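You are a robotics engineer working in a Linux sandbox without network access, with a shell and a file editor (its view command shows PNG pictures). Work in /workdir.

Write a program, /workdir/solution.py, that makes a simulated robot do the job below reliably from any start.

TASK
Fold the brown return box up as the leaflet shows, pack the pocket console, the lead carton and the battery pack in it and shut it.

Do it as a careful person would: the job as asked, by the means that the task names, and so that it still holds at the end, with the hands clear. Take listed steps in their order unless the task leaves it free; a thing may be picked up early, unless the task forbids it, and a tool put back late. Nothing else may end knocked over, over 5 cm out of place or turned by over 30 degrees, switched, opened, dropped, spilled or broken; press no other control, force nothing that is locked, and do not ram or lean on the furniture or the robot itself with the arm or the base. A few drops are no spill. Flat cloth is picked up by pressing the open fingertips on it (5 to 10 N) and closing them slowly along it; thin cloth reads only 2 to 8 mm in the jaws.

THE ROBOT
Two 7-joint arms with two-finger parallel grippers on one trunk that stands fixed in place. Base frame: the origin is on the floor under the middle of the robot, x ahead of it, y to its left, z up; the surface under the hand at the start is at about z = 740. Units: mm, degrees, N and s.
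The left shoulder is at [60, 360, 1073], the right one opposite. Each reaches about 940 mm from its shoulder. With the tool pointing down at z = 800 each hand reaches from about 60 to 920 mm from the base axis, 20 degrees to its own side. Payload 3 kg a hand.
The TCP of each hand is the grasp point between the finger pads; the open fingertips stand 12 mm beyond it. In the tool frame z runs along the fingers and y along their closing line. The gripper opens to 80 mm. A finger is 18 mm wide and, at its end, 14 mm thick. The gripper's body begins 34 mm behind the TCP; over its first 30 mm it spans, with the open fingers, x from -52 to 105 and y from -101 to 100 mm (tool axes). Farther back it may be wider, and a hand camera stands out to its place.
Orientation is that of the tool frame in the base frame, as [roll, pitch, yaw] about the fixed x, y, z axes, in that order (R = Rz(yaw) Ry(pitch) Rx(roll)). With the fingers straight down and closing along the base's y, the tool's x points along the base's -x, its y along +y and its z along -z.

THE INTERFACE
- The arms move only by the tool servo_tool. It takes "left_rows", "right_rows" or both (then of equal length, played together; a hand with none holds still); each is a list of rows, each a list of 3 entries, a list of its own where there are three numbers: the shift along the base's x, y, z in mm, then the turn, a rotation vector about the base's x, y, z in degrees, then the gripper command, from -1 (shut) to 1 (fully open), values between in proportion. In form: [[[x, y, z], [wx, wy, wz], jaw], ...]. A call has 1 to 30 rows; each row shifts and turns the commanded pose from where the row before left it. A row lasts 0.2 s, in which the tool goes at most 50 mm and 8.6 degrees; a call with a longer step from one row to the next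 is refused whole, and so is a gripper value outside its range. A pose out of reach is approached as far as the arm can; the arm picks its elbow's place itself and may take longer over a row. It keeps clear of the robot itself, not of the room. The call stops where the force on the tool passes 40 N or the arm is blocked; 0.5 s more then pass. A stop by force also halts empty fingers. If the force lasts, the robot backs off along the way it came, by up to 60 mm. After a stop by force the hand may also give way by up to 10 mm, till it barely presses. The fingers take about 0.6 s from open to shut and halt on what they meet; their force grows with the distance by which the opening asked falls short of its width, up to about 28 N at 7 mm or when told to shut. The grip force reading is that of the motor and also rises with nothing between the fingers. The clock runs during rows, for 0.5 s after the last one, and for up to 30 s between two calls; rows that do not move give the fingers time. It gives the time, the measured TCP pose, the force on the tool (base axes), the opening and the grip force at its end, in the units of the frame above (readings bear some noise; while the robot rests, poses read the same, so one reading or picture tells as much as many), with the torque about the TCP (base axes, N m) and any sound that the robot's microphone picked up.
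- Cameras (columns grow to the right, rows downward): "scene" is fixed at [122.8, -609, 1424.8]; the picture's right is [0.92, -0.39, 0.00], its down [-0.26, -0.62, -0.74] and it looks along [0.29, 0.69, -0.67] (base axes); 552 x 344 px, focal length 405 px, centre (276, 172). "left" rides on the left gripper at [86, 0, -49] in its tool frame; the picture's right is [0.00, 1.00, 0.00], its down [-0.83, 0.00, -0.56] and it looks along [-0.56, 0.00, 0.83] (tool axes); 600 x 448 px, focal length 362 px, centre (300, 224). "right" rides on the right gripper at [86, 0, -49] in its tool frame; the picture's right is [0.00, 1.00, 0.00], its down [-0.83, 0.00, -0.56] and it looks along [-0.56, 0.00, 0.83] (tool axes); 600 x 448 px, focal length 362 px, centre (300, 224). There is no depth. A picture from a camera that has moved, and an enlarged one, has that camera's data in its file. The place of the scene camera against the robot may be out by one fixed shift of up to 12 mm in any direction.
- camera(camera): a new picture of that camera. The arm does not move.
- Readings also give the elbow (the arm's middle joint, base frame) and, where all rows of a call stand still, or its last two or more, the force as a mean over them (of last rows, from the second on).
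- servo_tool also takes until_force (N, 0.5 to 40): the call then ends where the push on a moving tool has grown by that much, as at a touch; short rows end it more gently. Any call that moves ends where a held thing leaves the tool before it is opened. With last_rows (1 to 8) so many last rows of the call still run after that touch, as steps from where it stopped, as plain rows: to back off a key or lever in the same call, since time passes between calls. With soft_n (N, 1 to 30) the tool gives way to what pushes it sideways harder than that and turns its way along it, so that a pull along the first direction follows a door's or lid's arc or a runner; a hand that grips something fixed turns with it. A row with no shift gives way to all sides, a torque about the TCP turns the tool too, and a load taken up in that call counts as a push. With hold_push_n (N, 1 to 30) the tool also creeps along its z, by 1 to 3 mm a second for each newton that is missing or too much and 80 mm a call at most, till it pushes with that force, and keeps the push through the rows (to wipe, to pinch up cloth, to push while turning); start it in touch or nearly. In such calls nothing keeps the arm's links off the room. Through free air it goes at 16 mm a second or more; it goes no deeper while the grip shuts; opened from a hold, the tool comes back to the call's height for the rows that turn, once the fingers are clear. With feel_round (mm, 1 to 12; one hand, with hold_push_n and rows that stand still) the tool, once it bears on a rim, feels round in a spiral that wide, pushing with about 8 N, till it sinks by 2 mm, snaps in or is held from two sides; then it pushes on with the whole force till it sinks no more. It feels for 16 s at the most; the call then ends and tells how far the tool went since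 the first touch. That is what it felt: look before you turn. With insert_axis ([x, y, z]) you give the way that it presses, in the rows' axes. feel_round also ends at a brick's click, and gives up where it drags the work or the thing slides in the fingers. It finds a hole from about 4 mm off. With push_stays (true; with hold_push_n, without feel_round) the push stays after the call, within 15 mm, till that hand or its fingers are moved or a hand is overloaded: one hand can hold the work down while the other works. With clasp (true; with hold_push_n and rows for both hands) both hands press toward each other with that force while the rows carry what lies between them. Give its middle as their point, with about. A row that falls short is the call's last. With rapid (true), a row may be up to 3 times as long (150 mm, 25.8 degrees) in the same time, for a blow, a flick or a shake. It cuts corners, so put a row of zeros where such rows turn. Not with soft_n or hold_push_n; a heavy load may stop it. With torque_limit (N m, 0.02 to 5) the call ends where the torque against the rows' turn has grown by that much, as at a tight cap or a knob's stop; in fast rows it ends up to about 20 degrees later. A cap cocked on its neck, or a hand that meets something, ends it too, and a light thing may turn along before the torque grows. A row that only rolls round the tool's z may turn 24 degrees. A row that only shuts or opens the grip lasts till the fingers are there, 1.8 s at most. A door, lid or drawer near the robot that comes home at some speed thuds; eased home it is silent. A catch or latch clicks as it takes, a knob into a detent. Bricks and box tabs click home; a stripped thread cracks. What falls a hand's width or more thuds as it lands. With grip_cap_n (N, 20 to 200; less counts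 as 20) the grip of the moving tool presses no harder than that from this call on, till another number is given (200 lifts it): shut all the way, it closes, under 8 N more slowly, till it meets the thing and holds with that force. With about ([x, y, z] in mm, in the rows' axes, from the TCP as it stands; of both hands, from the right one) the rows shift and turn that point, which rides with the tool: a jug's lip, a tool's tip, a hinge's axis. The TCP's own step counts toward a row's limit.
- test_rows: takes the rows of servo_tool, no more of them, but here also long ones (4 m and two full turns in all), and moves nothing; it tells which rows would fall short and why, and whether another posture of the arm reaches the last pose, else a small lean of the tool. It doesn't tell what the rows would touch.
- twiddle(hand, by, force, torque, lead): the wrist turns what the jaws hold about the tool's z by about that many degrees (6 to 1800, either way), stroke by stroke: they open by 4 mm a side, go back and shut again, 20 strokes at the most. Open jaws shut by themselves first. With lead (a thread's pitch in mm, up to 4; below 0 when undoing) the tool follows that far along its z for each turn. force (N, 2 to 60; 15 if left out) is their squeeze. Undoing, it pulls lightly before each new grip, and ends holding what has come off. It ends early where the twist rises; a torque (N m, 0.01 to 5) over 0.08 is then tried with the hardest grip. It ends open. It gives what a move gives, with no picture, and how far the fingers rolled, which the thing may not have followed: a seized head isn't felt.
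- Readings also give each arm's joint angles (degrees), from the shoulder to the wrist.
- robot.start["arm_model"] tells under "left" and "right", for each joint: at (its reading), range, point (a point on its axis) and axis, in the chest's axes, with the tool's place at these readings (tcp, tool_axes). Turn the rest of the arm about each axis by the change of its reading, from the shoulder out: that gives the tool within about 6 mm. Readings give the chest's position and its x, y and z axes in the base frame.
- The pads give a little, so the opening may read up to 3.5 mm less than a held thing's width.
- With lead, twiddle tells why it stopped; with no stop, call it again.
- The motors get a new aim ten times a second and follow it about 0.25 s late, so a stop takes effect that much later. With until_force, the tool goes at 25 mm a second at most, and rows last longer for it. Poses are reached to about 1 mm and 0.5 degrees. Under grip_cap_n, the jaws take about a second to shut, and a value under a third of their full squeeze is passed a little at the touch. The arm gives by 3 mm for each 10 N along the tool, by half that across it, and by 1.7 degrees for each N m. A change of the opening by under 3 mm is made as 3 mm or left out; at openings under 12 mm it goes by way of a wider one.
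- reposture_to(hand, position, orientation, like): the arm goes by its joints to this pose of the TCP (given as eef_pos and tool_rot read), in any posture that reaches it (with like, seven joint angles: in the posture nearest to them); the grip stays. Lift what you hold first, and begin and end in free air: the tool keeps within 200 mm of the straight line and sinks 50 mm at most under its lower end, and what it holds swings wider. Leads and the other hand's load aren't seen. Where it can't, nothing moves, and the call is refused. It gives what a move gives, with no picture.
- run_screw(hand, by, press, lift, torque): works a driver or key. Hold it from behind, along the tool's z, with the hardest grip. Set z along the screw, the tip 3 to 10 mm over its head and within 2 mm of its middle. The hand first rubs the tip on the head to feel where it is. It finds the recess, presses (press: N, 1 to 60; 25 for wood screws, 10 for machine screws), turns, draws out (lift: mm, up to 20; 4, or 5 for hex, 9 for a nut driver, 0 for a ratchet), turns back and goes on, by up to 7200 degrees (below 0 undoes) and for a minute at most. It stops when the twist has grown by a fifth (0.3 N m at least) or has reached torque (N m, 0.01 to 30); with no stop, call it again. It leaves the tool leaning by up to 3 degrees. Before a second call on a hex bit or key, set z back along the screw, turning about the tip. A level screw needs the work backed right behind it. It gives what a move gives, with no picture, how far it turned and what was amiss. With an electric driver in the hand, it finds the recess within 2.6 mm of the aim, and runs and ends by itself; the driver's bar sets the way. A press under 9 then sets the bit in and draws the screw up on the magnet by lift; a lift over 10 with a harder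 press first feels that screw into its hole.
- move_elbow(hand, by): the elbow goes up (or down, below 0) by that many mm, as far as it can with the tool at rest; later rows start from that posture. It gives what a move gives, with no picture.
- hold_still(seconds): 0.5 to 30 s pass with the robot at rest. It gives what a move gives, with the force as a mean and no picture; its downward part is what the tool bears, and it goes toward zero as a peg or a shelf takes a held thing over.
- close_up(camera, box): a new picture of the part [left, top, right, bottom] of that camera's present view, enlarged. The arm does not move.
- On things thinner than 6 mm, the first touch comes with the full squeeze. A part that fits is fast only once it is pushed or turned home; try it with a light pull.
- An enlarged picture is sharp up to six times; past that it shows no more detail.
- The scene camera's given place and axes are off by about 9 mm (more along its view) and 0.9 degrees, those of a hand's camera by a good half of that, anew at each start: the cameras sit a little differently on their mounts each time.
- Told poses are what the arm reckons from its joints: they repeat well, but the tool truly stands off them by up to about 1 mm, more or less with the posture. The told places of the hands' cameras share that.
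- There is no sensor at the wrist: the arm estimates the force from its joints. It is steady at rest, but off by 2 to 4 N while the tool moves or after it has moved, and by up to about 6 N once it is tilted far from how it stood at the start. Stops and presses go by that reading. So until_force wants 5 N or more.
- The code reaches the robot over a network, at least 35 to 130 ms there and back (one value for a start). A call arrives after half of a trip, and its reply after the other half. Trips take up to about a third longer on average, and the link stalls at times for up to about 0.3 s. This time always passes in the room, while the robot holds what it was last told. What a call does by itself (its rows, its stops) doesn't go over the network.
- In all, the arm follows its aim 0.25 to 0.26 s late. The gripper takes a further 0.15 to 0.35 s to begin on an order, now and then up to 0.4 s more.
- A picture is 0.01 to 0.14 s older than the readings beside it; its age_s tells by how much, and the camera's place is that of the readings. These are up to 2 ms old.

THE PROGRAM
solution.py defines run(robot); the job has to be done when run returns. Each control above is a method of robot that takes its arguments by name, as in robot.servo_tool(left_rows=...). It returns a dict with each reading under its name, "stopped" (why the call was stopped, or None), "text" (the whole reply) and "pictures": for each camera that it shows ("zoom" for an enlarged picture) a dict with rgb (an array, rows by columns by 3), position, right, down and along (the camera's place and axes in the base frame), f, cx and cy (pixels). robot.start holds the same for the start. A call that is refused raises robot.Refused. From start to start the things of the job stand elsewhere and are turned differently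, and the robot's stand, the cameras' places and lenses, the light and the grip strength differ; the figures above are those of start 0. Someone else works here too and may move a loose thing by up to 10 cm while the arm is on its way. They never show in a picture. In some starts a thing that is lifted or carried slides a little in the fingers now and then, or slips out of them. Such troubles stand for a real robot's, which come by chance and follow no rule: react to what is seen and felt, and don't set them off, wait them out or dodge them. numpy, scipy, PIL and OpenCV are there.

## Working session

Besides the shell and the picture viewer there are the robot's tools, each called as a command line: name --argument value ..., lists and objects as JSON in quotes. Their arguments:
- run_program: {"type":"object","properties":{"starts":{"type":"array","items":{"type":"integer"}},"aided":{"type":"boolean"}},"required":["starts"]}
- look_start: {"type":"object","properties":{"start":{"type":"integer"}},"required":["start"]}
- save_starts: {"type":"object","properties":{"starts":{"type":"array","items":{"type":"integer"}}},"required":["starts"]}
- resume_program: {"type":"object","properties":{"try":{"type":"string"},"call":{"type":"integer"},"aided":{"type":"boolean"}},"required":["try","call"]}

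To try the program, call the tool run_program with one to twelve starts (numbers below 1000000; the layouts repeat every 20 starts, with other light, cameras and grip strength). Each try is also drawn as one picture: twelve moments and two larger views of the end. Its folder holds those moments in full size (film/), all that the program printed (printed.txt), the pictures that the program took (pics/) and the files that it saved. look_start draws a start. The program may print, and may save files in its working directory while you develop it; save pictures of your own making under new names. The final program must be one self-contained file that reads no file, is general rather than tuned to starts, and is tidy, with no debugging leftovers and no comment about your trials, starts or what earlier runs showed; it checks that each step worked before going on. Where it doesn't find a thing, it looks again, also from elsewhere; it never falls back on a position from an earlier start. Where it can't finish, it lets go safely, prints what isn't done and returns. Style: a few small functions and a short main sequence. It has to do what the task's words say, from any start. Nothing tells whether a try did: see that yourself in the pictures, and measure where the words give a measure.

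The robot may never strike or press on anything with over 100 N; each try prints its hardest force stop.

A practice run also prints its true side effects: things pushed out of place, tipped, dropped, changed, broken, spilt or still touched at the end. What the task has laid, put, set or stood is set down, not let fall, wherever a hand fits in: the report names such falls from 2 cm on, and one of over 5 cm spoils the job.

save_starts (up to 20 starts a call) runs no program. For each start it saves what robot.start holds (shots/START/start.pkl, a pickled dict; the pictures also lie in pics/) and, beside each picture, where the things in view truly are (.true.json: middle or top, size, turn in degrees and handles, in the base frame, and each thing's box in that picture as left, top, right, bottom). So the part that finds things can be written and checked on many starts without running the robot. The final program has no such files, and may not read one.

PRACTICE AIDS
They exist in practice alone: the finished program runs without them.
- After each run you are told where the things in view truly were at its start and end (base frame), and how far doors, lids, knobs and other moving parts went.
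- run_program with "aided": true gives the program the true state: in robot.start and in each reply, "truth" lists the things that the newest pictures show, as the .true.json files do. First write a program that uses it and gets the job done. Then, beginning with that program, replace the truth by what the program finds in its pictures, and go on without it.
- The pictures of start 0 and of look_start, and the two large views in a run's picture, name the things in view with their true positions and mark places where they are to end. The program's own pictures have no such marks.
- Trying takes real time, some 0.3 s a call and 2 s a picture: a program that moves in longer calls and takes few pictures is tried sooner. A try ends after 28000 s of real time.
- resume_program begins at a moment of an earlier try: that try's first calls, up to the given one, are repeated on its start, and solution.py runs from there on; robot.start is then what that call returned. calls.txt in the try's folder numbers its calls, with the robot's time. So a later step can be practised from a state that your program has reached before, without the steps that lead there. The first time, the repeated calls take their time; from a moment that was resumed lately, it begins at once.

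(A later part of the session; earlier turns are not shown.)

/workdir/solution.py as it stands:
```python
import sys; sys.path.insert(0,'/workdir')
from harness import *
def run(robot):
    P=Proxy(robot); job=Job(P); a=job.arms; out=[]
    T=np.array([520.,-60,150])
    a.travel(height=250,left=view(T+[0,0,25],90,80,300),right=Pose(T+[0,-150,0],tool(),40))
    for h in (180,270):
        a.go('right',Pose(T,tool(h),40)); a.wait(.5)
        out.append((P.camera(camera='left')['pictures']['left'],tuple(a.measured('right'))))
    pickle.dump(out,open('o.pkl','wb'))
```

```bash
cd /workdir; cat src/e_folding.py src/g_main.py harness.py; cat l pm build.sh
```

```text
# ---------------------------------------------------------------- folding

class Finger:
    """Poses of a hand that pushes a panel up about its crease, which lies at `at` and faces `out`."""

    def __init__(self, hand, at, out, length, R, part, gap=0):
        self.hand, self.length, self.R, self.part, self.gap = hand, length, R, part, gap
        self.at, self.out = np.array([*at, 0]), np.array([*unit(out), 0])

    def pose(self, reach, height):
        return put(self.at + self.out * reach + [0, 0, height], self.R, self.gap, self.part)

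    def arc(self, angles, inset):
        radius = self.length - inset
        return [self.pose(radius * cos + 1.5 * sin, 1.5 + radius * sin - 1.5 * cos) for cos, sin in map(unit, angles)]


def catch_edge(arms, finger, sink):
    """Pushes a fingertip along the table against a flat panel's edge; gives how far it had to aim."""
    hand, length = finger.hand, finger.length
    arms.travel(**{hand: finger.pose(length + 8, 5)})
    arms.go(hand, finger.pose(length + 7, .5 - sink), finger.pose(length + 4, .5 - sink), mm=3)
    idle = arms.force(hand) @ finger.out
    for inset in range(3, 14, 2):
        arms.go(hand, finger.pose(length - inset, -sink), mm=3)
        if arms.force(hand) @ finger.out - idle > 6.5:
            break
    return inset


def pry_up(arms, finger, sink):
    """Lifts a flat panel by friction on its edge, then again from below, so that it stays ajar."""
    inset = catch_edge(arms, finger, sink)
    arms.go(finger.hand, *finger.arc(range(5, 41, 5), inset), mm=2.5)
    arms.go(finger.hand, finger.pose(finger.length + 8, 27), finger.pose(finger.length + 8, 1), mm=10)
    arms.go(finger.hand, *finger.arc(range(1, 62, 10), 7), mm=5)


def overbend(arms, finger, peak, seconds):
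    """Folds a panel that is ajar far past upright and holds it there, against its spring."""
    arms.travel(**{finger.hand: finger.pose(finger.length + 11, 3)})
    arms.go(finger.hand, *finger.arc(range(5, 136, 10), 9), mm=8)
    arms.go(finger.hand, *finger.arc([peak], 9), mm=2)
    arms.wait(seconds)
    arms.go(finger.hand, *finger.arc(range(140, 69, -10), 9), finger.pose(30, 100), mm=12)


class Pair:
    """The two side walls or the two lid wings: the left hand works the far one, the right the near."""

    def __init__(self, kind, crease, length, spots, pins, peak, seconds, good):
        self.crease, self.length, self.spots, self.pins = crease, length, spots, pins
        self.names = {"left": "far " + kind, "right": "near " + kind}
        self.peaks, self.seconds, self.good = dict.fromkeys(HANDS, peak), seconds, good
        far, near = ((crease, spots["left"]), 0, length), ((-crease, spots["right"]), 180, length)
        self.prying = {"left": Finger("left", *far, turn([0, 2.5, 0]) @ LEANING["left"], (-9, -40, 12), 80),
                       "right": Finger("right", *near, OUTWARD, (9, -14, 12))}
        self.bending = {"left": Finger("left", *far, tool(180, 20), (9, 0, 12), 20), "right": self.prying["right"]}

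    def hold(self, job, hand):
        """Holds the box for the other hand: by this hand's panel if that stands, else flat."""
        if job.box.get(self.names[hand], 0) < 60:
            return pin(job, hand, *self.pins[hand])
        grip = Pose(np.array([SIDE[hand] * self.crease, self.spots[hand], self.length - 11]), tool(-90, 20 * (hand == "left")), 56)
        job.arms.travel(**{hand: grip})
        if job.arms.grip(hand, 0) < 1:
            raise Trouble(f"the {self.names[hand]} is not in the jaws")
        job.arms.go(hand, shifted(grip, (0, 0, -5), 0), mm=3)

    def release(self, job, hand):
        if job.arms.aim[hand].gap == 0:
            job.arms.go(hand, shifted(job.arms.aimed(hand), (0, 0, 5)), mm=3)
            job.arms.grip(hand, 40)

    def stand_up(self, job):
        low, high = self.good
        for attempt in range(8):
            angles = {hand: job.box.get(name, 0) for hand, name in self.names.items()}
            if all(low <= angle <= high for angle in angles.values()):
                return
            flat = [hand for hand in ("right", "left") if angles[hand] < 11]
            short = [hand for hand in HANDS if angles[hand] < low]
            hand = (flat + short + [max(angles, key=angles.get)])[0]
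            other = OTHER[hand]
            with recovering(job):
                self.hold(job, other)
                if flat:
                    pry_up(job.arms, self.prying[hand], .5 + .3 * max(attempt - 1, 0))
                elif short:
                    self.peaks[hand] += np.clip(low + 2 - angles[hand], 3, 8) * (angles[hand] > 60)
                    overbend(job.arms, self.bending[hand], self.peaks[hand], self.seconds)
                else:
                    self.hold(job, hand)
                    self.release(job, hand)
                self.release(job, other)
            job.look(*self.names.values(), v=self.spots["left"] / 2 + 60)
        raise Trouble("the panels do not stay upright")


def fold_sides(job):
    pins = {"left": (0, 20, LEANING["left"]), "right": (-55, -45, OUTWARD)}
    Pair("side", 96.5, 51.5, {"left": 20, "right": -30}, pins, peak=160, seconds=8, good=(85, 92)).stand_up(job)


def fold_ear(job, hand, name):
    """Takes an ear from above, twists it far inward and leaves it square to its side wall."""
    side, end = (1 if "far" in name else -1), (1 if "back" in name else -1)
    cos, sin = unit(job.box[name.split()[0] + " side"])
    up, inward = np.array([side * cos, 0, sin]), np.array([-side * sin, 0, cos])

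    def at(angle, gap=0):
        along = np.array([0, end * unit(angle)[0], 0]) + unit(angle)[1] * inward
        ahead = -along if name == "near back ear" else along
        R = np.column_stack([ahead, np.cross(-up, ahead), -up])
        return Pose(np.array([side * 96.5, end * 73, 1.5]) + 36.5 * up + 45 * along, R, gap)

    start = max(job.box.get(name, 0), 15)
    job.arms.travel(height=90, **{hand: at(start, 80)})
    if job.arms.grip(hand, 0) < 1:
        job.arms.grip(hand, 80)
        raise Trouble(f"the {name} is not in the jaws")
    job.arms.go(hand, *map(at, np.linspace(start, 145, 10)))
    job.arms.wait(4)
    job.arms.go(hand, *map(at, np.linspace(145, 86, 5)))
    job.arms.grip(hand, 24)
    job.box[name] = 84


def fold_ears(job):
    for hand, end, sides, spot in (("left", "back", ("far", "near"), (0, -155, tool(-90), 60)),
                                   ("right", "front", ("near", "far"), (0, 200, LEANING["left"]))):
        names = [f"{side} {end} ear" for side in sides]
        for attempt in range(4):
            open_ears = [name for name in names if job.box.get(name, 0) < 50]
            if not open_ears:
                break
            with recovering(job):
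                pin(job, OTHER[hand], *spot, depth=6)
                for name in open_ears:
                    fold_ear(job, hand, name)
            job.look("near side", "far side", *names)
        else:
            raise Trouble(f"the {end} ears are not folded in")


def roll_front_wall(job):
    """Lifts the front strip by its end and rolls it over the ears, till the jaws hold it doubled."""
    arms = job.arms

    def back(v, z, roll, gap):
        return put((-15, v, z), tool(180, 0, -roll), gap, (0, gap / 2 + 14, 12))

    def arc(angle, radius, roll=0, gap=0):
        return back(-76.5 - radius * unit(angle)[0], radius * unit(angle)[1], roll, gap)

    def pad(v, z, roll, gap):
        return put((-15, v, z), tool(180, 0, -roll), gap, (0, -gap / 2, 12))

    def clamp(roll, gap):
        return put((-15, -80, 32), tool(180, 0, roll), gap, (0, gap / 2, 0))

    pin(job, "left", 0, 62, tool(-90, 45), gap=28)
    inset = catch_edge(arms, Finger("right", (-15, -76.5), -90, 106.5, tool(), (0, 14, 12)), .5)
    arms.go("right", *(arc(angle, 106.5 - inset - more) for angle, more in ((5, 0), (10, 1), (15, 2), (20, 3), (30, 7))), mm=3)
    arms.go("right", back(-192, 35, 0, 0), back(-192, 2, 0, 0), mm=10)
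    arms.go("right", arc(1, 103), arc(10, 100), arc(20, 97), arc(30, 92, 5, 12), arc(40, 89, 12, 24), arc(55, 86, 20, 36),
            arc(70, 84, 25, 42), arc(85, 83, 28, 50), arc(100, 83, 30, 56), arc(112, 83, 32, 56), arc(120, 83, 33, 56), mm=6, deg=3)
    arms.go("right", pad(-79, 40, 33, 40), pad(-78, 35, 24, 38), pad(-78, 32, 16, 36), pad(-78, 28, 8, 34),
            pad(-78, 16, 0, 34), mm=4, deg=3)
    arms.go("right", pad(-78, 16, 0, 22), mm=3)
    arms.travel(left=put((0, 200, 100), LEANING["left"], 28))
    arms.go("right", clamp(15, 26), mm=4, deg=3)
    arms.go("right", *(shifted(clamp(roll, gap), gap=0) for roll, gap in ((15, 20), (10, 16), (5, 13), (0, 10))), mm=4, deg=2)
    arms.wait(2)
    doubled = 6 < arms.opening("right") < 13
    arms.grip("right", 48)
    if not doubled:
        raise Trouble("the front wall is not doubled over")


def fold_front_wall(job):
    for attempt in range(3):
        with recovering(job):
            job.arms.heard = ""
            roll_front_wall(job)
            job.arms.travel(height=95, right=put((-15, -69, 60), tool(), 0))
            job.arms.go("right", put((-15, -69, 45), tool(), 0), mm=1.5)
        job.box.update(front=90, top=88, inner=92)
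        job.look("front")
        if job.arms.heard.count("click") >= 2 and job.box["front"] > 82:
            return
        raise Trouble("the front wall's tabs have not clicked home")


# ---------------------------------------------------------------- the job

@contextmanager
def recovering(job):
    """Lets go if the attempt inside fails, so that the caller can look and try again."""
    try:
        yield
    except Trouble as trouble:
        print("Looking again:", trouble)
        let_go(job)


def let_go(job):
    """Eases the jaws open and lifts both hands clear."""
    for hand in HANDS:
        with suppress(Trouble):
            job.arms.grip(hand, max(job.arms.aim[hand].gap, min(job.arms.opening(hand) + 20, 80)))
        with suppress(Trouble):
            job.arms.go(hand, raised(job.arms.aimed(hand), 200), mm=15)


STEPS = [
    ("find the box", Job.survey),
    ("make room for the tray", lambda job: make_room(job, TRAY_NEEDS, slide_blank)),
    ("fold the sides up", fold_sides),
    ("fold the ears in", fold_ears),
    ("fold the front wall", fold_front_wall),
    ("make room for the lid", lambda job: make_room(job, LID_NEEDS, slide_tray)),
]


def run(robot):
    job = Job(robot)
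    for number, (_, step) in enumerate(STEPS):
        try:
            step(job)
        except (Trouble, robot.Refused) as trouble:
            let_go(job)
            print(f"Stopped: {trouble}. Not done:", ", ".join(name for name, _ in STEPS[number:]))
            return
    print("The box is folded, packed and shut.")
"""Development wrapper: logs estimates against the truth, checks clearances, saves the job for resuming."""
import sys,pickle,time,itertools,traceback,os
import numpy as np, prog
from prog import *
np.set_printoptions(precision=1,suppress=True,linewidth=200)
def log(*a):
    with open('log.txt','a') as f: print(*a,file=f)
NAMES={'left side':'near side','right side':'far side','left front ear':'near front ear','right front ear':'far front ear','left back ear':'near back ear','right back ear':'far back ear','front wall':'front','wall top':'top','inner wall':'inner','back wall':'back','lid':'lid','left lid wing':'near wing','right lid wing':'far wing','lid flap':'flap'}
ABBR={v:(''.join(w[0] for w in v.split()) if ' ' in v else v) for v in NAMES.values()}
BOXES=[((-10,10),None,(-34,12)),((-22,22),(-102,102),(-100,-34)),((-52,-22),(-30,30),(-90,-49)),((68,104),(-18,18),(-67,-31)),((-45,45),(-45,45),(-260,-100))]
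def boxes(gap): return [np.array([x,y or (-gap/2-20,gap/2+20),z],float) for x,y,z in BOXES]
def cloud(gap): return np.concatenate([np.array(list(itertools.product(*[np.linspace(a,b,int((b-a)/15)+2) for a,b in B]))) for B in boxes(gap)])
CL=cloud(40); LOW=np.concatenate([list(itertools.product(*B)) for B in boxes(0)[1:]])
def apart(a,b):
    q=(CL@a.R.T+a.p-b.p)@b.R
    return min(np.linalg.norm(np.maximum(np.maximum(B[:,0]-q,q-B[:,1]),0),axis=1).min() for B in boxes(b.gap))
class Proxy:
    def __init__(s,robot,first=0): s._r=robot; s.n=first; s.T={}; s.seen=set(); s.start=robot.start; s.Refused=robot.Refused; s.t=0; s.note(robot.start); s.job=None; s.trace=False; s.peak=0
    def note(s,r):
        if isinstance(r,dict):
            for t in r.get('truth',[]): s.T[t['name']]=t; s.seen.add(t['name'])
            s.t=r.get('time_s',s.t)
    def __getattr__(s,name):
        f=getattr(s._r,name)
        def call(**kw):
            s.n+=1; r=f(**kw); s.note(r)
            if name!='camera' and 'left_force' in r:
                s.peak=max(s.peak,*(np.linalg.norm(r[h+'_force']) for h in HANDS))
                if r.get('stopped') or 'out of reach' in r['text'] or r.get('heard'):
                    log(f'  #{s.n}',*[l[:170] for l in r['text'].split('\n') if not l.startswith(('left_','right_','chest','time_s','stops so far'))],where())
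                    if 'out of reach' in r['text']: log('    J',r['left_joint angles'],r['right_joint angles'])
            return r
        return call
def where(): return '<'+'/'.join(f'{f.name}:{f.lineno}' for f in traceback.extract_stack() if f.filename.endswith('prog.py') and f.name not in('move','go','run','<lambda>'))+'>'
def angles(P,est=None):
    out=[]
    for k,v in NAMES.items():
        t=P.T.get('brown return box '+k); seen='brown return box '+k in P.seen
        e=est.get(v,0) if est else 0
        if seen and (abs(t['now'])>1.5 or abs(e)>1.5): out.append(f"{ABBR[v]}={t['now']:.0f}"+(f"({e:.0f})" if est and abs(e-t['now'])>2.5 else ''))
    return ' '.join(out)
def peek(job,tag,cam='scene'):
    P=job.robot; P.seen=set(); P.camera(camera=cam); a=job.arms; b=P.T.get('brown return box')
    log(f'#{P.n} {tag}',*[f'{h[0]}:{a.at(h).p} F{a.force(h)} o{a.opening(h)}' for h in HANDS if a.at(h).p[2]<235],angles(P),b and to_frame(a.place,b['centre']))
_rows=Arms.rows
def rows(self,hand,poses):
    self.pending=getattr(self,'pending',{}); self.pending[hand]=[self.aim[hand]]+list(poses); return _rows(self,hand,poses)
Arms.rows=rows
_note=Arms.note
def note(self,reply):
    pend=getattr(self,'pending',{}); self.pending={}
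    if pend:
        n=len(next(iter(pend.values()))); L,R=[pend.get(h,[self.aim[h]]*n) for h in HANDS]
        d=min((apart(l,r) for l,r in list(zip(L,R))[::-2] if np.linalg.norm(l.p-r.p)<330),default=99)
        z=min((LOW@p.R.T+p.p)[:,2].min()-TABLE for ps in pend.values() for p in ps)
        if d<5 or z<8: log(f'  #{self.robot.n} CLOSE hands {d:.0f} table {z:.0f}',where())
    _note(self,reply)
Arms.note=note
_look=Job.look
def report(job,tag):
    P=job.robot; b=P.T.get('brown return box')
    e=(place_of(job.box)-[*b['centre'][:2],b['yaw']]) if b else ''
    log(f'#{P.n} t{P.t:.0f} {tag} {place_of(job.box).round()} err{e} F{P.peak:.0f}',angles(P,job.box) if b else {ABBR[k]:round(v) for k,v in job.box.items() if k in ABBR}); P.peak=0
def look(job,*a,**k):
    job.robot.seen=set()
    try: _look(job,*a,**k)
    finally: report(job,' look')
Job.look=look
TROUBLES=[0,2]
def _print(*a):
    log('PRINT',*a); TROUBLES[0]+=1
    if TROUBLES[0]>=TROUBLES[1]: raise SystemExit
prog.print=_print
def watch(*names,cam='scene'):
    """peek after these functions of the program"""
    for name in names:
        def wrap(f,name=name):
            def g(*a,**k):
                r=f(*a,**k); peek(JOB[0],name+(f' -> {r}' if r is not None else ''),cam); return r
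            return g
        setattr(prog,name,wrap(getattr(prog,name)))
JOB=[None]
def play(robot,first=0,last=99,resume=None,before=None):
    P=Proxy(robot); job=None
    if resume:
        saved=pickle.load(open(f'/workdir/runs/{resume}/job{first}.pkl','rb')); P.n=saved.pop('n'); aim=saved.pop('aim'); P.start=saved.pop('start')
        job=Job(P); job.__dict__.update(saved); job.arms.wait(.5); job.arms.aim=aim; job.arms.place=place_of(job.box)
    else: job=Job(P)
    JOB[0]=job
    if before: before(job)
    for k,(name,step) in list(enumerate(STEPS))[first:last]:
        pickle.dump({**{a:b for a,b in job.__dict__.items() if a not in('robot','arms')},'n':P.n,'aim':job.arms.aim,'start':{a:b for a,b in P.start.items() if a not in('pictures','truth')}},open(f'job{k}.pkl','wb'))
        log(f'== {k} {name} from call {P.n}')
        try: step(job)
        except (Trouble,robot.Refused) as e: log('FAILED',e); return job
        except SystemExit: peek(job,'gave up'); return job
        if k==0: report(job,'survey')
    k=min(last,len(STEPS)); pickle.dump({**{a:b for a,b in job.__dict__.items() if a not in('robot','arms')},'n':P.n,'aim':job.arms.aim,'start':{a:b for a,b in P.start.items() if a not in('pictures','truth')}},open(f'job{k}.pkl','wb'))
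    log(f'== {k} end at call {P.n}'); return job
#!/bin/bash
d=$(ls -d /workdir/runs/* | tail -1); echo $d; cut -c1-${1:-220} $d/log.txt | head -${2:-60}
#!/bin/bash
# montage of the last N pictures of the newest run
d=$(ls -d /workdir/runs/* | tail -1); python3 /workdir/tmp/mont.py /workdir/tmp/m.png ${2:-2} ${3:-1} $(ls $d/pics/*.png | tail -${1:-4})
#!/bin/bash
cd /workdir && cat src/[a-z]_*.py > prog.py
```

```bash
cd /workdir; wc dev.py; cat dev.py | head -220
```

```text
  183   700 10502 dev.py
"""Development helpers (not part of the final program)."""
import numpy as np, time
from scipy.spatial.transform import Rotation as Rot
np.set_printoptions(precision=1, suppress=True, linewidth=200)
def rot(ax,a): return Rot.from_euler(ax,a,degrees=True).as_matrix()
def Rx(a): return rot('x',a)
def Ry(a): return rot('y',a)
def Rz(a): return rot('z',a)
def R_of(rpy): return Rot.from_euler('xyz', rpy, degrees=True).as_matrix()
def rv(R): return Rot.from_matrix(R).as_rotvec(degrees=True)
DOWN=np.diag([-1.,1,-1])
SHORT={'left side':'sL','right side':'sR','left front ear':'efL','right front ear':'efR','left back ear':'ebL','right back ear':'ebR','front wall':'fw','wall top':'wt','inner wall':'iw','back wall':'bw','lid':'lid','left lid wing':'wL','right lid wing':'wR','lid flap':'fl'}
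def log(*a):
    with open('log.txt','a') as f: print(*a,file=f)
class Bot:
    def __init__(s,robot):
        s.r=robot; s.st=robot.start; s.jaw={h:np.clip(s.st[h+'_opening']/40-1,-1,1) for h in('left','right')}
        s.T={}; s.note(s.st); s.t0=time.time(); s.cmd={h:s.pose(h) for h in ('left','right')}; s.n=0
    def note(s,st):
        s.seen=set()
        for t in st.get('truth',[]): s.T[t['name']]=t; s.seen.add(t['name'])
    def pose(s,h): return np.array(s.st[h+'_eef_pos']),R_of(s.st[h+'_tool_rot'])
    def frame(s):
        b=s.T['brown return box']; s.c=np.array([*b['centre'][:2],740.]); s.B=Rz(b['yaw'])
    def W(s,p): return s.c+s.B@np.array(p,float)
    def L(s,p): return s.B.T@(np.array(p)-s.c)
    def angles(s):
        b=s.T['brown return box']
        return ' '.join(f"{v}={s.T['brown return box '+k]['now']:.0f}" for k,v in SHORT.items() if 'brown return box '+k in s.seen and abs(s.T['brown return box '+k]['now'])>.5)+f" | {b['centre']} y{b['yaw']} t{b['tilt']}"
    def call(s,**kw):
        s.st=s.r.servo_tool(**kw); s.note(s.st); s.n+=1
        for h in ('left','right'):
            if h+'_rows' in kw:
                p,R=s.cmd[h]
                for d,w,j in kw[h+'_rows']: p=p+np.array(d); R=Rot.from_rotvec(w,degrees=True).as_matrix()@R
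                s.cmd[h]=s.pose(h) if s.st['stopped'] else (p,R)
                e=np.linalg.norm(s.cmd[h][0]-s.pose(h)[0])
                if e>12: log('  OFF',h,s.B.T@(s.pose(h)[0]-s.cmd[h][0]),s.st['text']); raise SystemExit
        for l in s.st['text'].split('\n'):
            if not l.startswith(('left','right','chest','time_s','stops so far')) and 'as much as was asked' not in l: log('  TXT',l[:200])
        if s.st['stopped'] and 'until_force' not in kw:
            s.show('STOPPED'); s.cmd={h:s.pose(h) for h in s.cmd}
            if 'held thing' not in str(s.st['stopped']): raise SystemExit
        return s.st
    def hold(s,t=0.5): s.n+=1; s.st=s.r.hold_still(seconds=t); s.note(s.st)
    def pic(s,cam):
        s.n+=1; r=s.r.camera(camera=cam); s.note(r); return r['pictures'][cam]
    def rows(s,h,pts,mm,deg):
        p0,R0=s.cmd[h]; out=[]
        for pt in pts:
            p,R=np.array(pt[0],float),pt[1]
            if len(pt)>2: s.jaw[h]=pt[2]
            d=p-p0; w=rv(R@R0.T); n=int(max(np.linalg.norm(d)/mm,np.linalg.norm(w)/deg))+1
            out+=[[list(d/n),list(w/n),float(s.jaw[h])]]*n; p0,R0=p,R
        return out
    def go(s,h,pts,mm=30,deg=6,**kw):
        rows=s.rows(h,pts,mm,deg)
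        for i in range(0,len(rows),30):
            if s.call(**{h+'_rows':rows[i:i+30]},**kw)['stopped']: return False
        return True
    def gob(s,h,pts,**kw): return s.go(h,[(s.W(p[0]),s.B@p[1],*p[2:]) for p in pts],**kw)
    def show(s,tag='',hs=('left','right')):
        log(f"#{s.n} {tag} t={s.st['time_s']:.1f}",*[f"{h[0]}:{s.L(s.pose(h)[0])} F{s.B.T@np.array(s.st[h+'_force'])} o{s.st[h+'_opening']}" for h in hs],s.angles())

def cs(a): return np.cos(np.radians(a)),np.sin(np.radians(a))
def tool(cam,lean=0,roll=0):
    """camera side points to heading cam (deg, box frame); hand leans away from it; roll about that heading"""
    return Rz(cam)@Rx(roll)@Ry(-lean)@np.diag([1.,-1,-1])
def TP(tip,R,off=(-9,0,12),jaw=None):
    p=np.array(tip,float)-R@np.array(off,float)
    return (p,R) if jaw is None else (p,R,jaw)
def both(b,paths,mm=30,deg=6,**kw):
    """paths: hand -> equally long lists of (p,R[,jaw]) in the box frame"""
    cur=dict(b.cmd); rows={h:[] for h in paths}
    for k in range(len(next(iter(paths.values())))):
        seg={}
        for h,P in paths.items():
            p,R=b.W(P[k][0]),b.B@P[k][1]
            if len(P[k])>2: b.jaw[h]=P[k][2]
            seg[h]=(p-cur[h][0],rv(R@cur[h][1].T)); cur[h]=(p,R)
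        n=max(int(max(np.linalg.norm(d)/mm,np.linalg.norm(w)/deg))+1 for d,w in seg.values())
        for h,(d,w) in seg.items(): rows[h]+=[[list(d/n),list(w/n),float(b.jaw[h])]]*n
    n=len(next(iter(rows.values())))
    for i in range(0,n,30): b.call(**{h+'_rows':r[i:i+30] for h,r in rows.items()},**kw)
def touch(b,h,depth=15):
    p,R=b.cmd[h]; b.go(h,[(p-[0,0,depth],R)],mm=2,until_force=5)
    q=b.pose(h)[0]; b.cmd[h]=(np.array([p[0],p[1],q[2]]),R)
def press(b,h,d=7): p,R=b.cmd[h]; b.go(h,[(p-[0,0,d],R)],mm=2)
def joints(b): log('   J',b.st['left_joint angles'],b.st['right_joint angles'])

def mv(b,mm=30,deg=6,kw={},**paths):
    """hands move together along their own waypoint lists (box frame)"""
    rows={h:b.rows(h,[(b.W(p[0]),b.B@p[1],*p[2:]) for p in P],mm,deg) for h,P in paths.items()}
    n=max(map(len,rows.values()))
    for h in rows: rows[h]+=[[[0,0,0],[0,0,0],float(b.jaw[h])]]*(n-len(rows[h]))
    for i in range(0,n,30):
        if b.call(**{h+'_rows':r[i:i+30] for h,r in rows.items()},**kw)['stopped']: return False
    return True
def here(b,h,dz=0,jaw=None):
    p,R=b.cmd[h]; o=(b.L(p)+[0,0,dz],b.B.T@R)
    return o if jaw is None else (*o,jaw)
def pin(b,h,u,v,R,jaw=1,z=3,d=7,up=60):
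    mv(b,**{h:[TP((u,v,z+up),R,jaw=jaw),TP((u,v,z+3),R)]}); mv(b,mm=2,**{h:[TP((u,v,z-d),R)]})
def unpin(b,h,up=70): mv(b,mm=20,**{h:[here(b,h,up)]})
class Fold:
    def __init__(s,at,out,L,R,gap=0):
        s.at=np.array([*at,0.]); s.e=np.array([*cs(out),0.]); s.L=L; s.R=R
        s.off=np.array([-9,-np.sign(R[:,1]@s.e)*(14+gap/2),12]); s.jaw=gap/40-1
        if abs(R[:,1]@s.e)<.5: s.off=np.array([-9*np.sign(R[:,0]@s.e),0,12])
    def pad(s):
        s.R=Rot.from_rotvec(np.cross([0,0,1],s.e)*2.5,degrees=True).as_matrix()@s.R; s.off[1]=np.sign(s.R[:,1]@s.e)*40; s.jaw=1; return s
    def P(s,r,z): return TP(s.at+s.e*r+[0,0,z],s.R,s.off,s.jaw)
    def edge(s,a,d): c,n=cs(a); return s.P((s.L-d)*c+1.3*n,1.5+(s.L-d)*n-1.3*c)
    def tip(s,a):
        c,n=cs(a)
        if a<=90: return s.P(s.L*c+1.5*n,max(1,1.5+s.L*n-1.5*c-10))
        return s.P((s.L-10)*c+1.5*n,1.5+(s.L-10)*n-1.5*c)
    def arc(s,a,d): c,n=cs(a); return s.P((s.L-d)*c+1.5*n,1.5+(s.L-d)*n-1.5*c)
def F(b,h): return b.B.T@np.array(b.st[h+'_force'])
def lift(b,h,f,top=40,end=60,cam=None,want=6.5):
    mv(b,**{h:[f.P(f.L+9,60),f.P(f.L+9,5)]})
    mv(b,mm=3,**{h:[f.P(f.L+8,0),f.P(f.L+4,0)]}); f0=F(b,h)@f.e; d=3
    while d<13:
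        mv(b,mm=3,**{h:[f.P(f.L-d,-.5)]})
        if F(b,h)@f.e-f0>want: break
        d+=2
    b.show(f'preload{d} {f0:.1f}')
    for a in range(10,top+1,10):
        mv(b,mm=2.5,**{h:[f.arc(a-5,d),f.arc(a,d)]})
        if cam: b.pic(cam)
        b.show(f'lifted{a}',[h])
    mv(b,mm=10,**{h:[f.P(f.L+8,f.L*cs(top)[1]-5),f.P(f.L+8,1)]})
    if cam: b.pic(cam)
    b.show('released',[h])
    mv(b,mm=5,**{h:[f.arc(a,7) for a in np.arange(1,end+2,10)]}); b.show('raised',[h])
def ear_pose(su,sv,a,jaw,dz=0,lean=2):
    c,n=cs(lean); out=np.array([su*c,0,-n]); up=np.array([su*n,0,c]); c,n=cs(a)
    d=c*np.array([0,sv,0])-n*out; x=su*d
    return np.array([su*96.5,sv*73,1.5])+up*(36.5+dz)+d*45,np.column_stack([x,np.cross(-up,x),-up]),jaw
def ear(b,h,su,sv,peak=142,wait=4,cam='scene',a0=-12):
    E=lambda a,j,dz=0:ear_pose(su,sv,a,j,dz)
    mv(b,deg=8,**{h:[E(a0,0,50),E(a0,0)]})
    mv(b,**{h:[E(a0,-1)]})
    mv(b,deg=8,**{h:[E(a,-1) for a in np.linspace(a0,peak,11)]})
    if wait: b.hold(wait)
    mv(b,deg=8,**{h:[E(a,-1) for a in np.linspace(peak,86,5)]})
    mv(b,**{h:[E(86,-.4)]}); mv(b,**{h:[E(86,-.4,50)]}); b.pic(cam); b.show('rest',[h])
def roll_front(b,U=-15,pinned=False):
    H=tool(-90,45)
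    def A(v,z,roll,w,u=U): return TP((u,v,z),tool(180,0,-roll),(0,w/2+14,12),w/40-1)
    def B(v,z,roll,w,u=U): return TP((u,v,z),tool(180,0,-roll),(0,-w/2,12),w/40-1)
    def arc(a,r,roll=0,w=36): c,n=cs(a); return A(-76.5-r*c,r*n,roll,w)
    mv(b,right=[A(-196,90,0,36),A(-196,5,0,36)],left=[TP((0,110,40),H,jaw=-.3),TP((0,62,6),H)])
    mv(b,mm=2,left=[TP((0,62,-4),H)]); b.pic('scene'); b.show('pinned'); f0=F(b,'right')[1]
    mv(b,mm=3,right=[A(-192,-1,0,36),A(-187,-1,0,36)]); b.show('low',['right']); d=4
    while d<13:
        mv(b,mm=3,right=[A(-183+d,-.5,0,36)]); b.show(f'preload{d}',['right'])
        if f0-F(b,'right')[1]>6: break
        d+=2
    mv(b,mm=3,right=[arc(a,106.5-d-r) for a,r in ((5,0),(10,1),(15,2),(20,3),(30,7))]); b.pic('scene'); b.show('lift',['right'])
    mv(b,mm=10,right=[A(-192,35,0,36),A(-192,2,0,36)]); b.pic('scene'); b.show('rest',['right'])
    for P in [[arc(1,103),arc(10,100),arc(20,97)],[arc(30,92,5),arc(40,89,12),arc(55,86,20),arc(70,84,25)],[arc(85,83,28,50),arc(100,83,30,56)],[arc(112,83,32,56)],[arc(120,83,33,56)]]+[[p] for p in (B(-79,40,33,40),B(-78,35,24,38),B(-78,32,16,36),B(-78,28,8,34),B(-78,16,0,34),B(-78,16,0,22),B(-78,16,0,14))]:
        mv(b,mm=6,deg=3,right=P); b.pic('scene'); b.show('roll',['right'])
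    mv(b,right=[(*B(-78,16,0,10)[:2],-1)]); b.pic('scene'); b.show('shut')
def chain(bw,lid,fl=None,s=143,r=20):
    """point on the outer face of the lid (s from its hinge) or of the flap (r from its hinge)"""
    p=np.array([76.5,1.5])+51*np.array(cs(bw))+s*np.array(cs(bw+lid)); a=bw+lid
    if fl is not None: a+=fl; p=p+r*np.array(cs(a))
    return p+1.5*np.array(cs(a-90))
def flap_pose(bw,lid,roll,jaw,r=30,u=0):
    p=np.array([76.5,1.5])+51*np.array(cs(bw))+143*np.array(cs(bw+lid))+r*np.array(cs(90-roll))
    return np.array([u,*p]),tool(180,0,roll),jaw
import itertools
PARTS={'body':((-22,22),(-102,102),(-100,-34)),'block':((-52,-22),(-30,30),(-90,-49)),'cam':((68,104),(-15,15),(-67,-31))}
CORN={k:np.array(list(itertools.product(*v)),float) for k,v in PARTS.items()}
_mv=mv
def mv(b,mm=30,deg=6,kw={},**paths):
    for h,P in paths.items():
        for p in P:
            for k,c in CORN.items():
                z=(c@p[1].T)[:,2].min()+p[0][2]
                if z<6: log('LOW',h,k,z,p[0]); raise SystemExit
    return _mv(b,mm,deg,kw,**paths)
```

```bash
cd /workdir; for r in 038 040 041 045 049; do echo "#### $r"; cat runs/${r}_start5/solution.py; done
```

```text
#### 038
import sys; sys.path.insert(0,'/workdir')
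from dev import *
RL=tool(-90,30); RR=tool(90,30)
def run(robot):
    b=Bot(robot); b.pic('scene'); b.frame(); b.show('start')
    R=tool(180)
    mv(b,right=[TP((0,-73,40),R,(0,0,0),0)]); mv(b,right=[here(b,'right',0,-1)]); b.c=np.array([425.,0,740]); b.B=Rz(0)
    mv(b,mm=10,deg=2,right=[TP((0,-73,40),R,(0,0,0))]); mv(b,right=[here(b,'right',0,0)]); mv(b,right=[here(b,'right',100)])
    b.pic('scene'); b.frame(); b.show('dragged')
    mv(b,left=[TP((-35,330,150),tool(180),jaw=-1)])
    pin(b,'right',28,195,RR,d=8,up=130); b.show('pinned')
    f=Fold((-35,270.5),90,43,tool(180))
    lift(b,'left',f,cam='scene')
    for a,r in ((70,8),(80,14),(90,20),(100,20),(110,20)):
        f.R=tool(180,0,r); mv(b,mm=5,deg=3,left=[f.arc(a,7)])
    mv(b,mm=15,left=[f.P(40,50),f.P(60,120)]); b.pic('scene'); b.show('flap rest')
    unpin(b,'right',20); b.pic('scene'); b.frame(); pin(b,'right',-20,180,RR,d=8,up=20); b.show('pinned')
    fR=Fold((91.5,215),0,45,RL).pad(); fL=Fold((-91.5,195),180,45,RR)
    mv(b,left=[TP((130,330,150),RL),fR.P(60,100)])
    lift(b,'left',fR,cam='scene'); mv(b,mm=15,left=[fR.P(60,40),fR.P(60,110)]); unpin(b,'right',100)
    b.pic('scene'); b.frame(); b.show('far rest')
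    mv(b,right=[fL.P(55,100)]); pin(b,'left',0,215,RL,up=80); b.show('pinned')
    lift(b,'right',fL,cam='scene'); mv(b,mm=15,right=[fL.P(60,40),fL.P(60,60)]); unpin(b,'left',100)
    b.pic('scene'); b.frame(); b.show('near rest')
    fR=Fold((91.5,212),0,45,tool(180,25),gap=20); fL=Fold((-91.5,200),180,45,RR)
    mv(b,left=[fR.P(60,100),fR.P(56,10)],right=[fL.P(60,60),fL.P(56,8)])
    for A in (np.arange(15,61,15),np.arange(70,121,10),np.arange(130,151,10)):
        mv(b,mm=6,left=[fR.arc(a,10) for a in A],right=[fL.arc(a,10) for a in A]); b.pic('scene'); b.show(f'sq{A[-1]}')
    b.hold(6); b.pic('scene'); b.show('held')
    A=np.arange(140,69,-10); mv(b,mm=10,left=[fR.arc(a,9) for a in A],right=[fL.arc(a,9) for a in A])
    mv(b,left=[fR.P(30,110)],right=[fL.P(30,110)]); b.pic('scene'); b.pic('left'); b.pic('right'); b.show('rest'); joints(b)
#### 040
import sys; sys.path.insert(0,'/workdir')
from dev import *
RL=tool(-90,30); RR=tool(90,30)
def run(robot):
    b=Bot(robot); b.pic('scene'); b.frame(); b.show('start')
    b.cmd['right']=(b.cmd['right'][0]-[0,0,5],b.cmd['right'][1])
    unpin(b,'right',100); b.pic('scene'); b.frame()
    fR=Fold((91.5,215),0,45,RL).pad(); fL=Fold((-91.5,195),180,45,RR)
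    mv(b,right=[fL.P(55,100)]); mv(b,left=[TP((0,300,150),RL)]); pin(b,'left',0,215,RL,up=80); b.show('pinned')
    lift(b,'right',fL,cam='scene'); mv(b,mm=15,right=[fL.P(60,40),fL.P(60,100)]); unpin(b,'left',100)
    b.pic('scene'); b.frame(); b.show('near rest')
    mv(b,left=[fR.P(60,100)]); pin(b,'right',-55,185,RR,d=8,up=80); b.show('pinned')
    lift(b,'left',fR,cam='scene'); mv(b,mm=15,left=[fR.P(60,40),fR.P(60,70)])
    fR=Fold((91.5,215),0,45,tool(180,20),gap=20)
    mv(b,left=[fR.P(60,70),fR.P(56,10)])
    for A in (np.arange(15,61,15),np.arange(70,121,10),np.arange(130,151,10),[156]):
        mv(b,mm=6,left=[fR.arc(a,9) for a in A]); b.pic('scene'); b.show(f'far{A[-1]}')
    mv(b,mm=15,right=[TP((-55,175,60),RR),TP((-150,175,60),RR,jaw=-1),fL.P(56,60),fL.P(56,8)])
    for A in (np.arange(15,61,15),np.arange(70,121,10),np.arange(130,151,10),[156]):
        mv(b,mm=6,right=[fL.arc(a,9) for a in A]); b.pic('scene'); b.show(f'near{A[-1]}')
    b.hold(6); b.pic('scene'); b.show('held')
    A=np.arange(140,69,-10); mv(b,mm=10,left=[fR.arc(a,9) for a in A],right=[fL.arc(a,9) for a in A])
    mv(b,left=[fR.P(30,110)],right=[fL.P(30,110)]); b.pic('scene'); b.pic('left'); b.pic('right'); b.show('rest'); joints(b)
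#### 041
import sys; sys.path.insert(0,'/workdir')
from dev import *
RL=tool(-90,30); RR=tool(90,30)
def run(robot):
    b=Bot(robot); b.pic('scene'); b.frame(); b.show('start')
    fL=Fold((-91.5,195),180,45,RR); H=tool(-90,20)
    G=lambda z,j:TP((91.5,210,z),H,(0,0,0),j)
    mv(b,left=[G(100,0),G(33,0)],right=[fL.P(56,110)]); mv(b,left=[G(33,-1)]); mv(b,mm=2,left=[G(28,-1)]); b.pic('scene'); b.show('holding')
    mv(b,mm=15,right=[fL.P(56,60),fL.P(56,2)])
    for A in (np.arange(5,61,11),np.arange(70,121,10),np.arange(130,151,10)):
        mv(b,mm=6,right=[fL.arc(a,9) for a in A]); b.pic('scene'); b.show(f'near{A[-1]}')
    b.hold(5); b.pic('scene'); b.show('held')
    A=np.arange(140,69,-10); mv(b,mm=10,right=[fL.arc(a,9) for a in A])
    mv(b,right=[fL.P(30,110)],left=[G(33,-1)]); mv(b,left=[G(33,0)]); mv(b,left=[G(120,0)]); b.pic('scene'); b.pic('left'); b.pic('right'); b.show('rest'); joints(b)
#### 045
import sys; sys.path.insert(0,'/workdir')
from dev import *
def run(robot):
    b=Bot(robot); b.pic('right'); b.pic('scene'); b.T.setdefault('brown return box',dict(centre=[447,5,742],yaw=-5,tilt=0)); b.frame(); b.show('start')
    H=tool(62,45)
    mv(b,right=[here(b,'right',30),TP((-55,-51,130),H,jaw=1)]); pin(b,'right',-55,-51,H,jaw=1,z=54,d=7,up=30); b.show('pinned'); joints(b)
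    U=-20
    p0=flap_pose(0,0,37,0,u=U)[0]; R=tool(180,0,20)
    mv(b,left=[(p0+[0,25,90],R,-.3),(p0+[0,12,30],R,-.3)]); mv(b,mm=10,left=[(p0+[0,0,2],R,-.3)]); b.pic('scene'); b.show('astride')
    mv(b,left=[flap_pose(0,0,22,-1,u=U)]); b.hold(.5); b.pic('scene'); b.show('pinched')
    for A in ((5,10,15),(20,30),(40,50),(60,70),(80,86),(91,)):
        mv(b,mm=10,deg=4,left=[flap_pose(a,8*min(a/30,1),22-a*.55,-1,u=U) for a in A]); b.pic('scene'); b.show(f'bw{A[-1]}')
    b.hold(5); b.pic('scene'); b.show('held'); joints(b)
    mv(b,mm=15,deg=5,left=[flap_pose(a,4,22-a*.6,-1,u=U) for a in (80,70,60,50)]); b.show('back')
    mv(b,left=[here(b,'left',0,0)]); mv(b,left=[here(b,'left',60,0)]); b.pic('scene'); b.show('rest')
    mv(b,right=[here(b,'right',60)]); b.pic('scene'); b.pic('left'); b.pic('right'); b.show('end'); joints(b)
#### 049
import sys; sys.path.insert(0,'/workdir')
from dev import *
def run(robot):
    b=Bot(robot); b.pic('right'); b.T.setdefault('brown return box',dict(centre=[448,5,742],yaw=-5,tilt=0)); b.frame(); b.show('start')
    U=-10
    def Lp(p,roll,w=0): return TP((U,*p),tool(180,0,roll),(0,-14-w/2,12),w/40-1)
    def St(phi):
        c,n=cs(phi); r=phi+np.degrees(np.arcsin((1.5-1.5*n+10.5*c)/80))
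        return TP((U,78,42),tool(180,0,r),(0,40,12),1)
    def Rp(p,lean=55,jaw=.5,x=9): return TP((10,*p),tool(90,lean),(x,0,12),jaw)
    mv(b,right=[Rp((-90,140),50),Rp((-74,90),70,x=-9)]); pin(b,'right',10,-73,tool(90,70),jaw=.5,z=54,d=7,up=20); b.show('pinned')
    p,R,_=Lp((280,230),30)
    b.st=robot.reposture_to(hand='left',position=list(b.W(p)),orientation=list(Rot.from_matrix(b.B@R).as_euler('xyz',degrees=True)),like=[10,10,0,130,0,60,10]); b.cmd['left']=b.pose('left')
    S=126
    mv(b,left=[Lp((270,150),62),Lp(chain(26,18,s=S),62)])
    mv(b,mm=8,deg=3,left=[Lp(chain(w,l,s=S),e) for w,l,e in ((40,22,58),(52,28,52),(64,36,45))]); b.pic('scene'); b.show('up')
    mv(b,mm=5,deg=3,left=[Lp(chain(64,36,s=s),45,w) for s,w in ((120,20),(112,40),(100,60),(85,80),(72,80))]); b.pic('scene'); b.show('slid')
    for A in (((78,36,44),),((90,38,42),),((91,48,38),),((91,58,35),)):
        mv(b,mm=5,deg=3,left=[Lp(chain(w,l,s=80),e,80) for w,l,e in A]); b.pic('scene'); b.show(f'close{A[-1]}')
    mv(b,mm=4,deg=3,left=[St(27)]); b.pic('scene'); b.show('straddle'); joints(b)
    mv(b,right=[Rp((-76,60),70,x=-9),Rp((-125,62),70,x=-9),Rp((-125,135)),Rp((-85,135))]); b.pic('scene'); b.show('unpinned')
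    for f in (45,70,90,108):
        mv(b,mm=6,right=[Rp(chain(90,63,f,r=16 if f<60 else 24))]); b.pic('scene'); b.show(f'flap{f}')
    for l,f,r in ((68,108,26),(73,106,22),(77,103,15)):
        mv(b,mm=4,deg=2,left=[St(90-l)],right=[Rp(chain(90,l,f,r=r))]); b.pic('scene'); b.show(f'both{l}')
    mv(b,mm=5,right=[Rp(chain(90,77,103,r=15)+[-15,3]),Rp((-110,90))]); b.pic('scene'); b.show('let go')
    for l in (82,86,89,91,93):
        mv(b,mm=3,deg=1.5,left=[St(90-l)]); b.pic('scene'); b.show(f'lid{l}')
    mv(b,mm=4,deg=2,left=[St(10)]); b.pic('scene'); b.show('eased')
    p,R=here(b,'left'); mv(b,mm=10,left=[(p+[0,10,5],R),(p+[0,15,110],R)]); b.hold(5); b.pic('scene'); b.pic('right'); b.pic('left'); b.show('end')
```

```bash
cd /workdir; cat runs/057_start36/log.txt | cut -c1-260; ls runs | tr '\n' ' '
```

```text
== 0 find the box from call 0
#14 t18 survey [475. 180.  24.] err[ 0.7 -0.5  0.6] F3 
== 1 make room for the tray from call 14
  #18 CLOSE hands 0 table 21 <make_room:567/look:449/shoot_from:425/travel:231>
#20 t34  look [472. 117.   1.] err[ 0.2 -0.1 -0.2] F10 
  #24 CLOSE hands 0 table 21 <make_room:567/look:449/shoot_from:425/travel:231>
#26 t48  look [463. 116.  -4.] err[-0.2 -0.4  0.1] F9 
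== 2 fold the sides up from call 26
#33 catch_edge -> 5 l:[ 0.2 19.2 17.8] F[-4.4 -0.2 19.8] o70.2 r:[-159.5  -23.2   13.8] F[-7.  -1.1  4.1] o0.0  [0.2 0.4 1. ]
#37 pry_up l:[ 2.1 19.5 18. ] F[ 1.9 -0.2 17.6] o69.9 r:[-136.7  -23.5   53.6] F[-7.6 -2.5  5.4] o0.0 ns=52 [3.2 0.6 1. ]
  #38 CLOSE hands 1 table 27 <fold_sides:704/stand_up:698/look:449/shoot_from:425/travel:231>
#40 t75  look [471. 117.  -2.] err[-0.5 -0.4  0.5] F22 ns=22
  #41 CLOSE hands 0 table 34 <fold_sides:704/stand_up:688/hold:665/pin:599/travel:231>
#46 catch_edge -> 3 l:[109.   21.1  18.6] F[ 8.8 -1.   2. ] o80.1 r:[-54.7 -36.8  16.5] F[-5.7 -4.  17.6] o70.7 ns=9 [1.4 2.4 1. ]
#50 pry_up l:[79.8 18.5 57.7] F[0.9 0.  0.7] o79.6 r:[-55.  -36.6  16.5] F[-5.2 -2.2 17.8] o70.2 ns=8 fs=7 [-0.7  3.3  1. ]
#53 t102  look [470. 118.  -2.] err[ 0.1 -0.6  0.4] F19 ns=17 fs=7
  #54 CLOSE hands 0 table 34 <fold_sides:704/stand_up:688/hold:665/pin:599/travel:231>
#60 catch_edge -> 5 l:[107.4  19.6  18.5] F[10.3 -1.1  2.2] o80.1 r:[-54.9 -37.3  16.5] F[-5.6 -3.2 19.8] o69.9 ns=11 fs=9 [-0.2  1.6  1. ]
#64 pry_up l:[80.3 18.  57.1] F[ 4.4  1.  -0.7] o80.1 r:[-54.9 -37.2  16.5] F[-5.  -2.7 19. ] o69.9 ns=11 fs=65 [-0.2  1.6  2. ]
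#67 t130  look [456. 121.  -0.] err[-0.5 -0.3 -0. ] F22 ns=16 fs=29
  #70 left joints allow a turn about the tool's z of: [250.0, -120.0] stopped in row 10 (left hand): the force on the tool passed its limit at 41 N (the readings are from after the stop); the commanded pose is now the measured one <fold_sides:704/stand_up:693/
PRINT Looking again: a move was stopped: stopped in row 10 (left hand): the force on the tool passed its limit at 41 N (the readings are from after the stop); the commanded pose is now the measured one
#77 t148  look [452. 120.  -1.] err[-0.3 -0.7  0.3] F20 ns=16 fs=29
  #78 CLOSE hands 3 table 34 <fold_sides:704/stand_up:688/hold:665/pin:599/travel:231>
#85 overbend l:[139.9  20.5 109. ] F[ 0.3 -0.7 -1.4] o20.0 r:[-55.3 -36.9  16.5] F[-4.9 -3.7 18.3] o69.7 ns=10 fs=91 ffe=-30 fbe=-30 [0.3 1.7 1. ]
#88 t176  look [451. 121.  -1.] err[0.3 0.1 0.5] F20 ns=16 fs=91 ffe=-30(0) fbe=-30(0)
#97 overbend l:[98.9 20.6 40.2] F[0.9 2.4 8.5] o2.9 r:[-140.3  -23.4  111.9] F[ 1.2 -0.1  1.2] o0.0 ns=88 fs=91 nfe=-12 ffe=-30 nbe=-13 fbe=-30 [ 2.7 -0.   1. ]
#102 t213  look [451. 121.  -1.] err[ 0.  -0.3  0.3] F20 ns=88 fs=90 nfe=-12(0) ffe=-30(0) nbe=-13(0) fbe=-30(0)
== 3 fold the ears in from call 102
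#111 fold_ear l:[52.1 75.8 38.6] F[ 0.8 -1.4  1.7] o23.9 r:[   0.3 -154.1   15. ] F[-5.8 -2.8 19.6] o59.8 fs=90 nfe=-12 ffe=-30 nbe=-13 fbe=84 [1.  0.3 2. ]
#118 fold_ear l:[-52.1  75.9  39.7] F[1.4 0.5 1.6] o23.9 r:[   0.6 -154.2   15. ] F[-4.9 -3.4 19.7] o59.8 ns=88 nfe=-12 ffe=-30 nbe=84 fbe=84 [1.  0.3 2. ]
#122 t259  look [451. 121.  -1.] err[-0.8 -0.4  0.4] F22 ns=88 fs=90 nfe=-12(0) ffe=-30(0) nbe=84(87) fbe=84(81)
#131 fold_ear l:[  0.3 198.1  17.7] F[-3.2 -0.4 23.6] o69.7 r:[-52.8 -75.5  38.1] F[-0.   0.5  0.5] o23.9 ns=88 nfe=84 fbe=84 [-0.2  0.4  2. ]
#138 fold_ear l:[  1.1 198.3  17.5] F[-0.7 -1.4 23.6] o69.7 r:[ 51.4 -76.5  36.2] F[-0.3 -0.2  0.9] o23.9 fs=90 nfe=84 ffe=84 [0.8 0.4 2. ]
#141 t306  look [452. 121.  -1.] err[-0.3  0.1  0.4] F25 ns=88 fs=90 nfe=84(146) ffe=84(96) nbe=84(87) fbe=84(81)
== 4 fold the front wall from call 141
#148 catch_edge -> 5 l:[ 2.4 64.  17.4] F[-1.9 -1.  24.7] o27.8 r:[ -14.  -197.    12.4] F[ -1.4 -13.   10.2] o0.0 ns=86 fs=90 nfe=84 ffe=84 nbe=84 fbe=82 [ 2.3 -1.   1. ]
  #153 CLOSE hands 0 table 32 <fold_front_wall:787/roll_front_wall:770>
  #154 CLOSE hands 0 table 59 <fold_front_wall:787/roll_front_wall:772>
  #155 CLOSE hands 0 table 9 <fold_front_wall:787/roll_front_wall:773/travel:231>
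#160 roll_front_wall l:[  0.9 206.1 110. ] F[0.7 0.8 4.2] o28.1 r:[-15.1 -84.9  30.8] F[-0.   1.5  1.5] o48.4 ns=89 fs=90 nfe=89 ffe=89 nbe=81 front=87 top=68 inner=79 [  2.4 -17.    2. ]
#165 t362  look [454. 107.  -1.] err[0.2 0.  0.3] F26 ns=88 fs=90 nfe=86(146) ffe=88(96) nbe=81(87) fbe=81 front=51 top=48(88) inner=63(92)
FAILED the front wall's tabs have not clicked home
002_start1 003_start0 004_start0 005_start18 006_start18 007_start5 008_start5 009_start5 010_start5 011_start5 012_start5 013_start5 014_start5 015_start1 016_start5 017_start5 018_start5 019_start5 020_start5 021_start5 022_start5 023_start5 024_start5 025_start5 026_start5 027_start5 028_start5 029_start5 030_start5 031_start5 032_start5 033_start5 034_start5 035_start5 036_start5 037_start5 038_start5 039_start5 040_start5 041_start5 042_start5 043_start5 044_start5 045_start5 046_start5 047_start5 048_start5 049_start5 050_start0 050_start1 050_start2 050_start3 050_start4 050_start5 050_start6 050_start7 050_start8 050_start9 051_start5 052_start0 052_start10 052_start14 052_start22 052_start3 052_start36 053_start36 054_start36 055_start10 056_start36 057_start36 058_start6 
```

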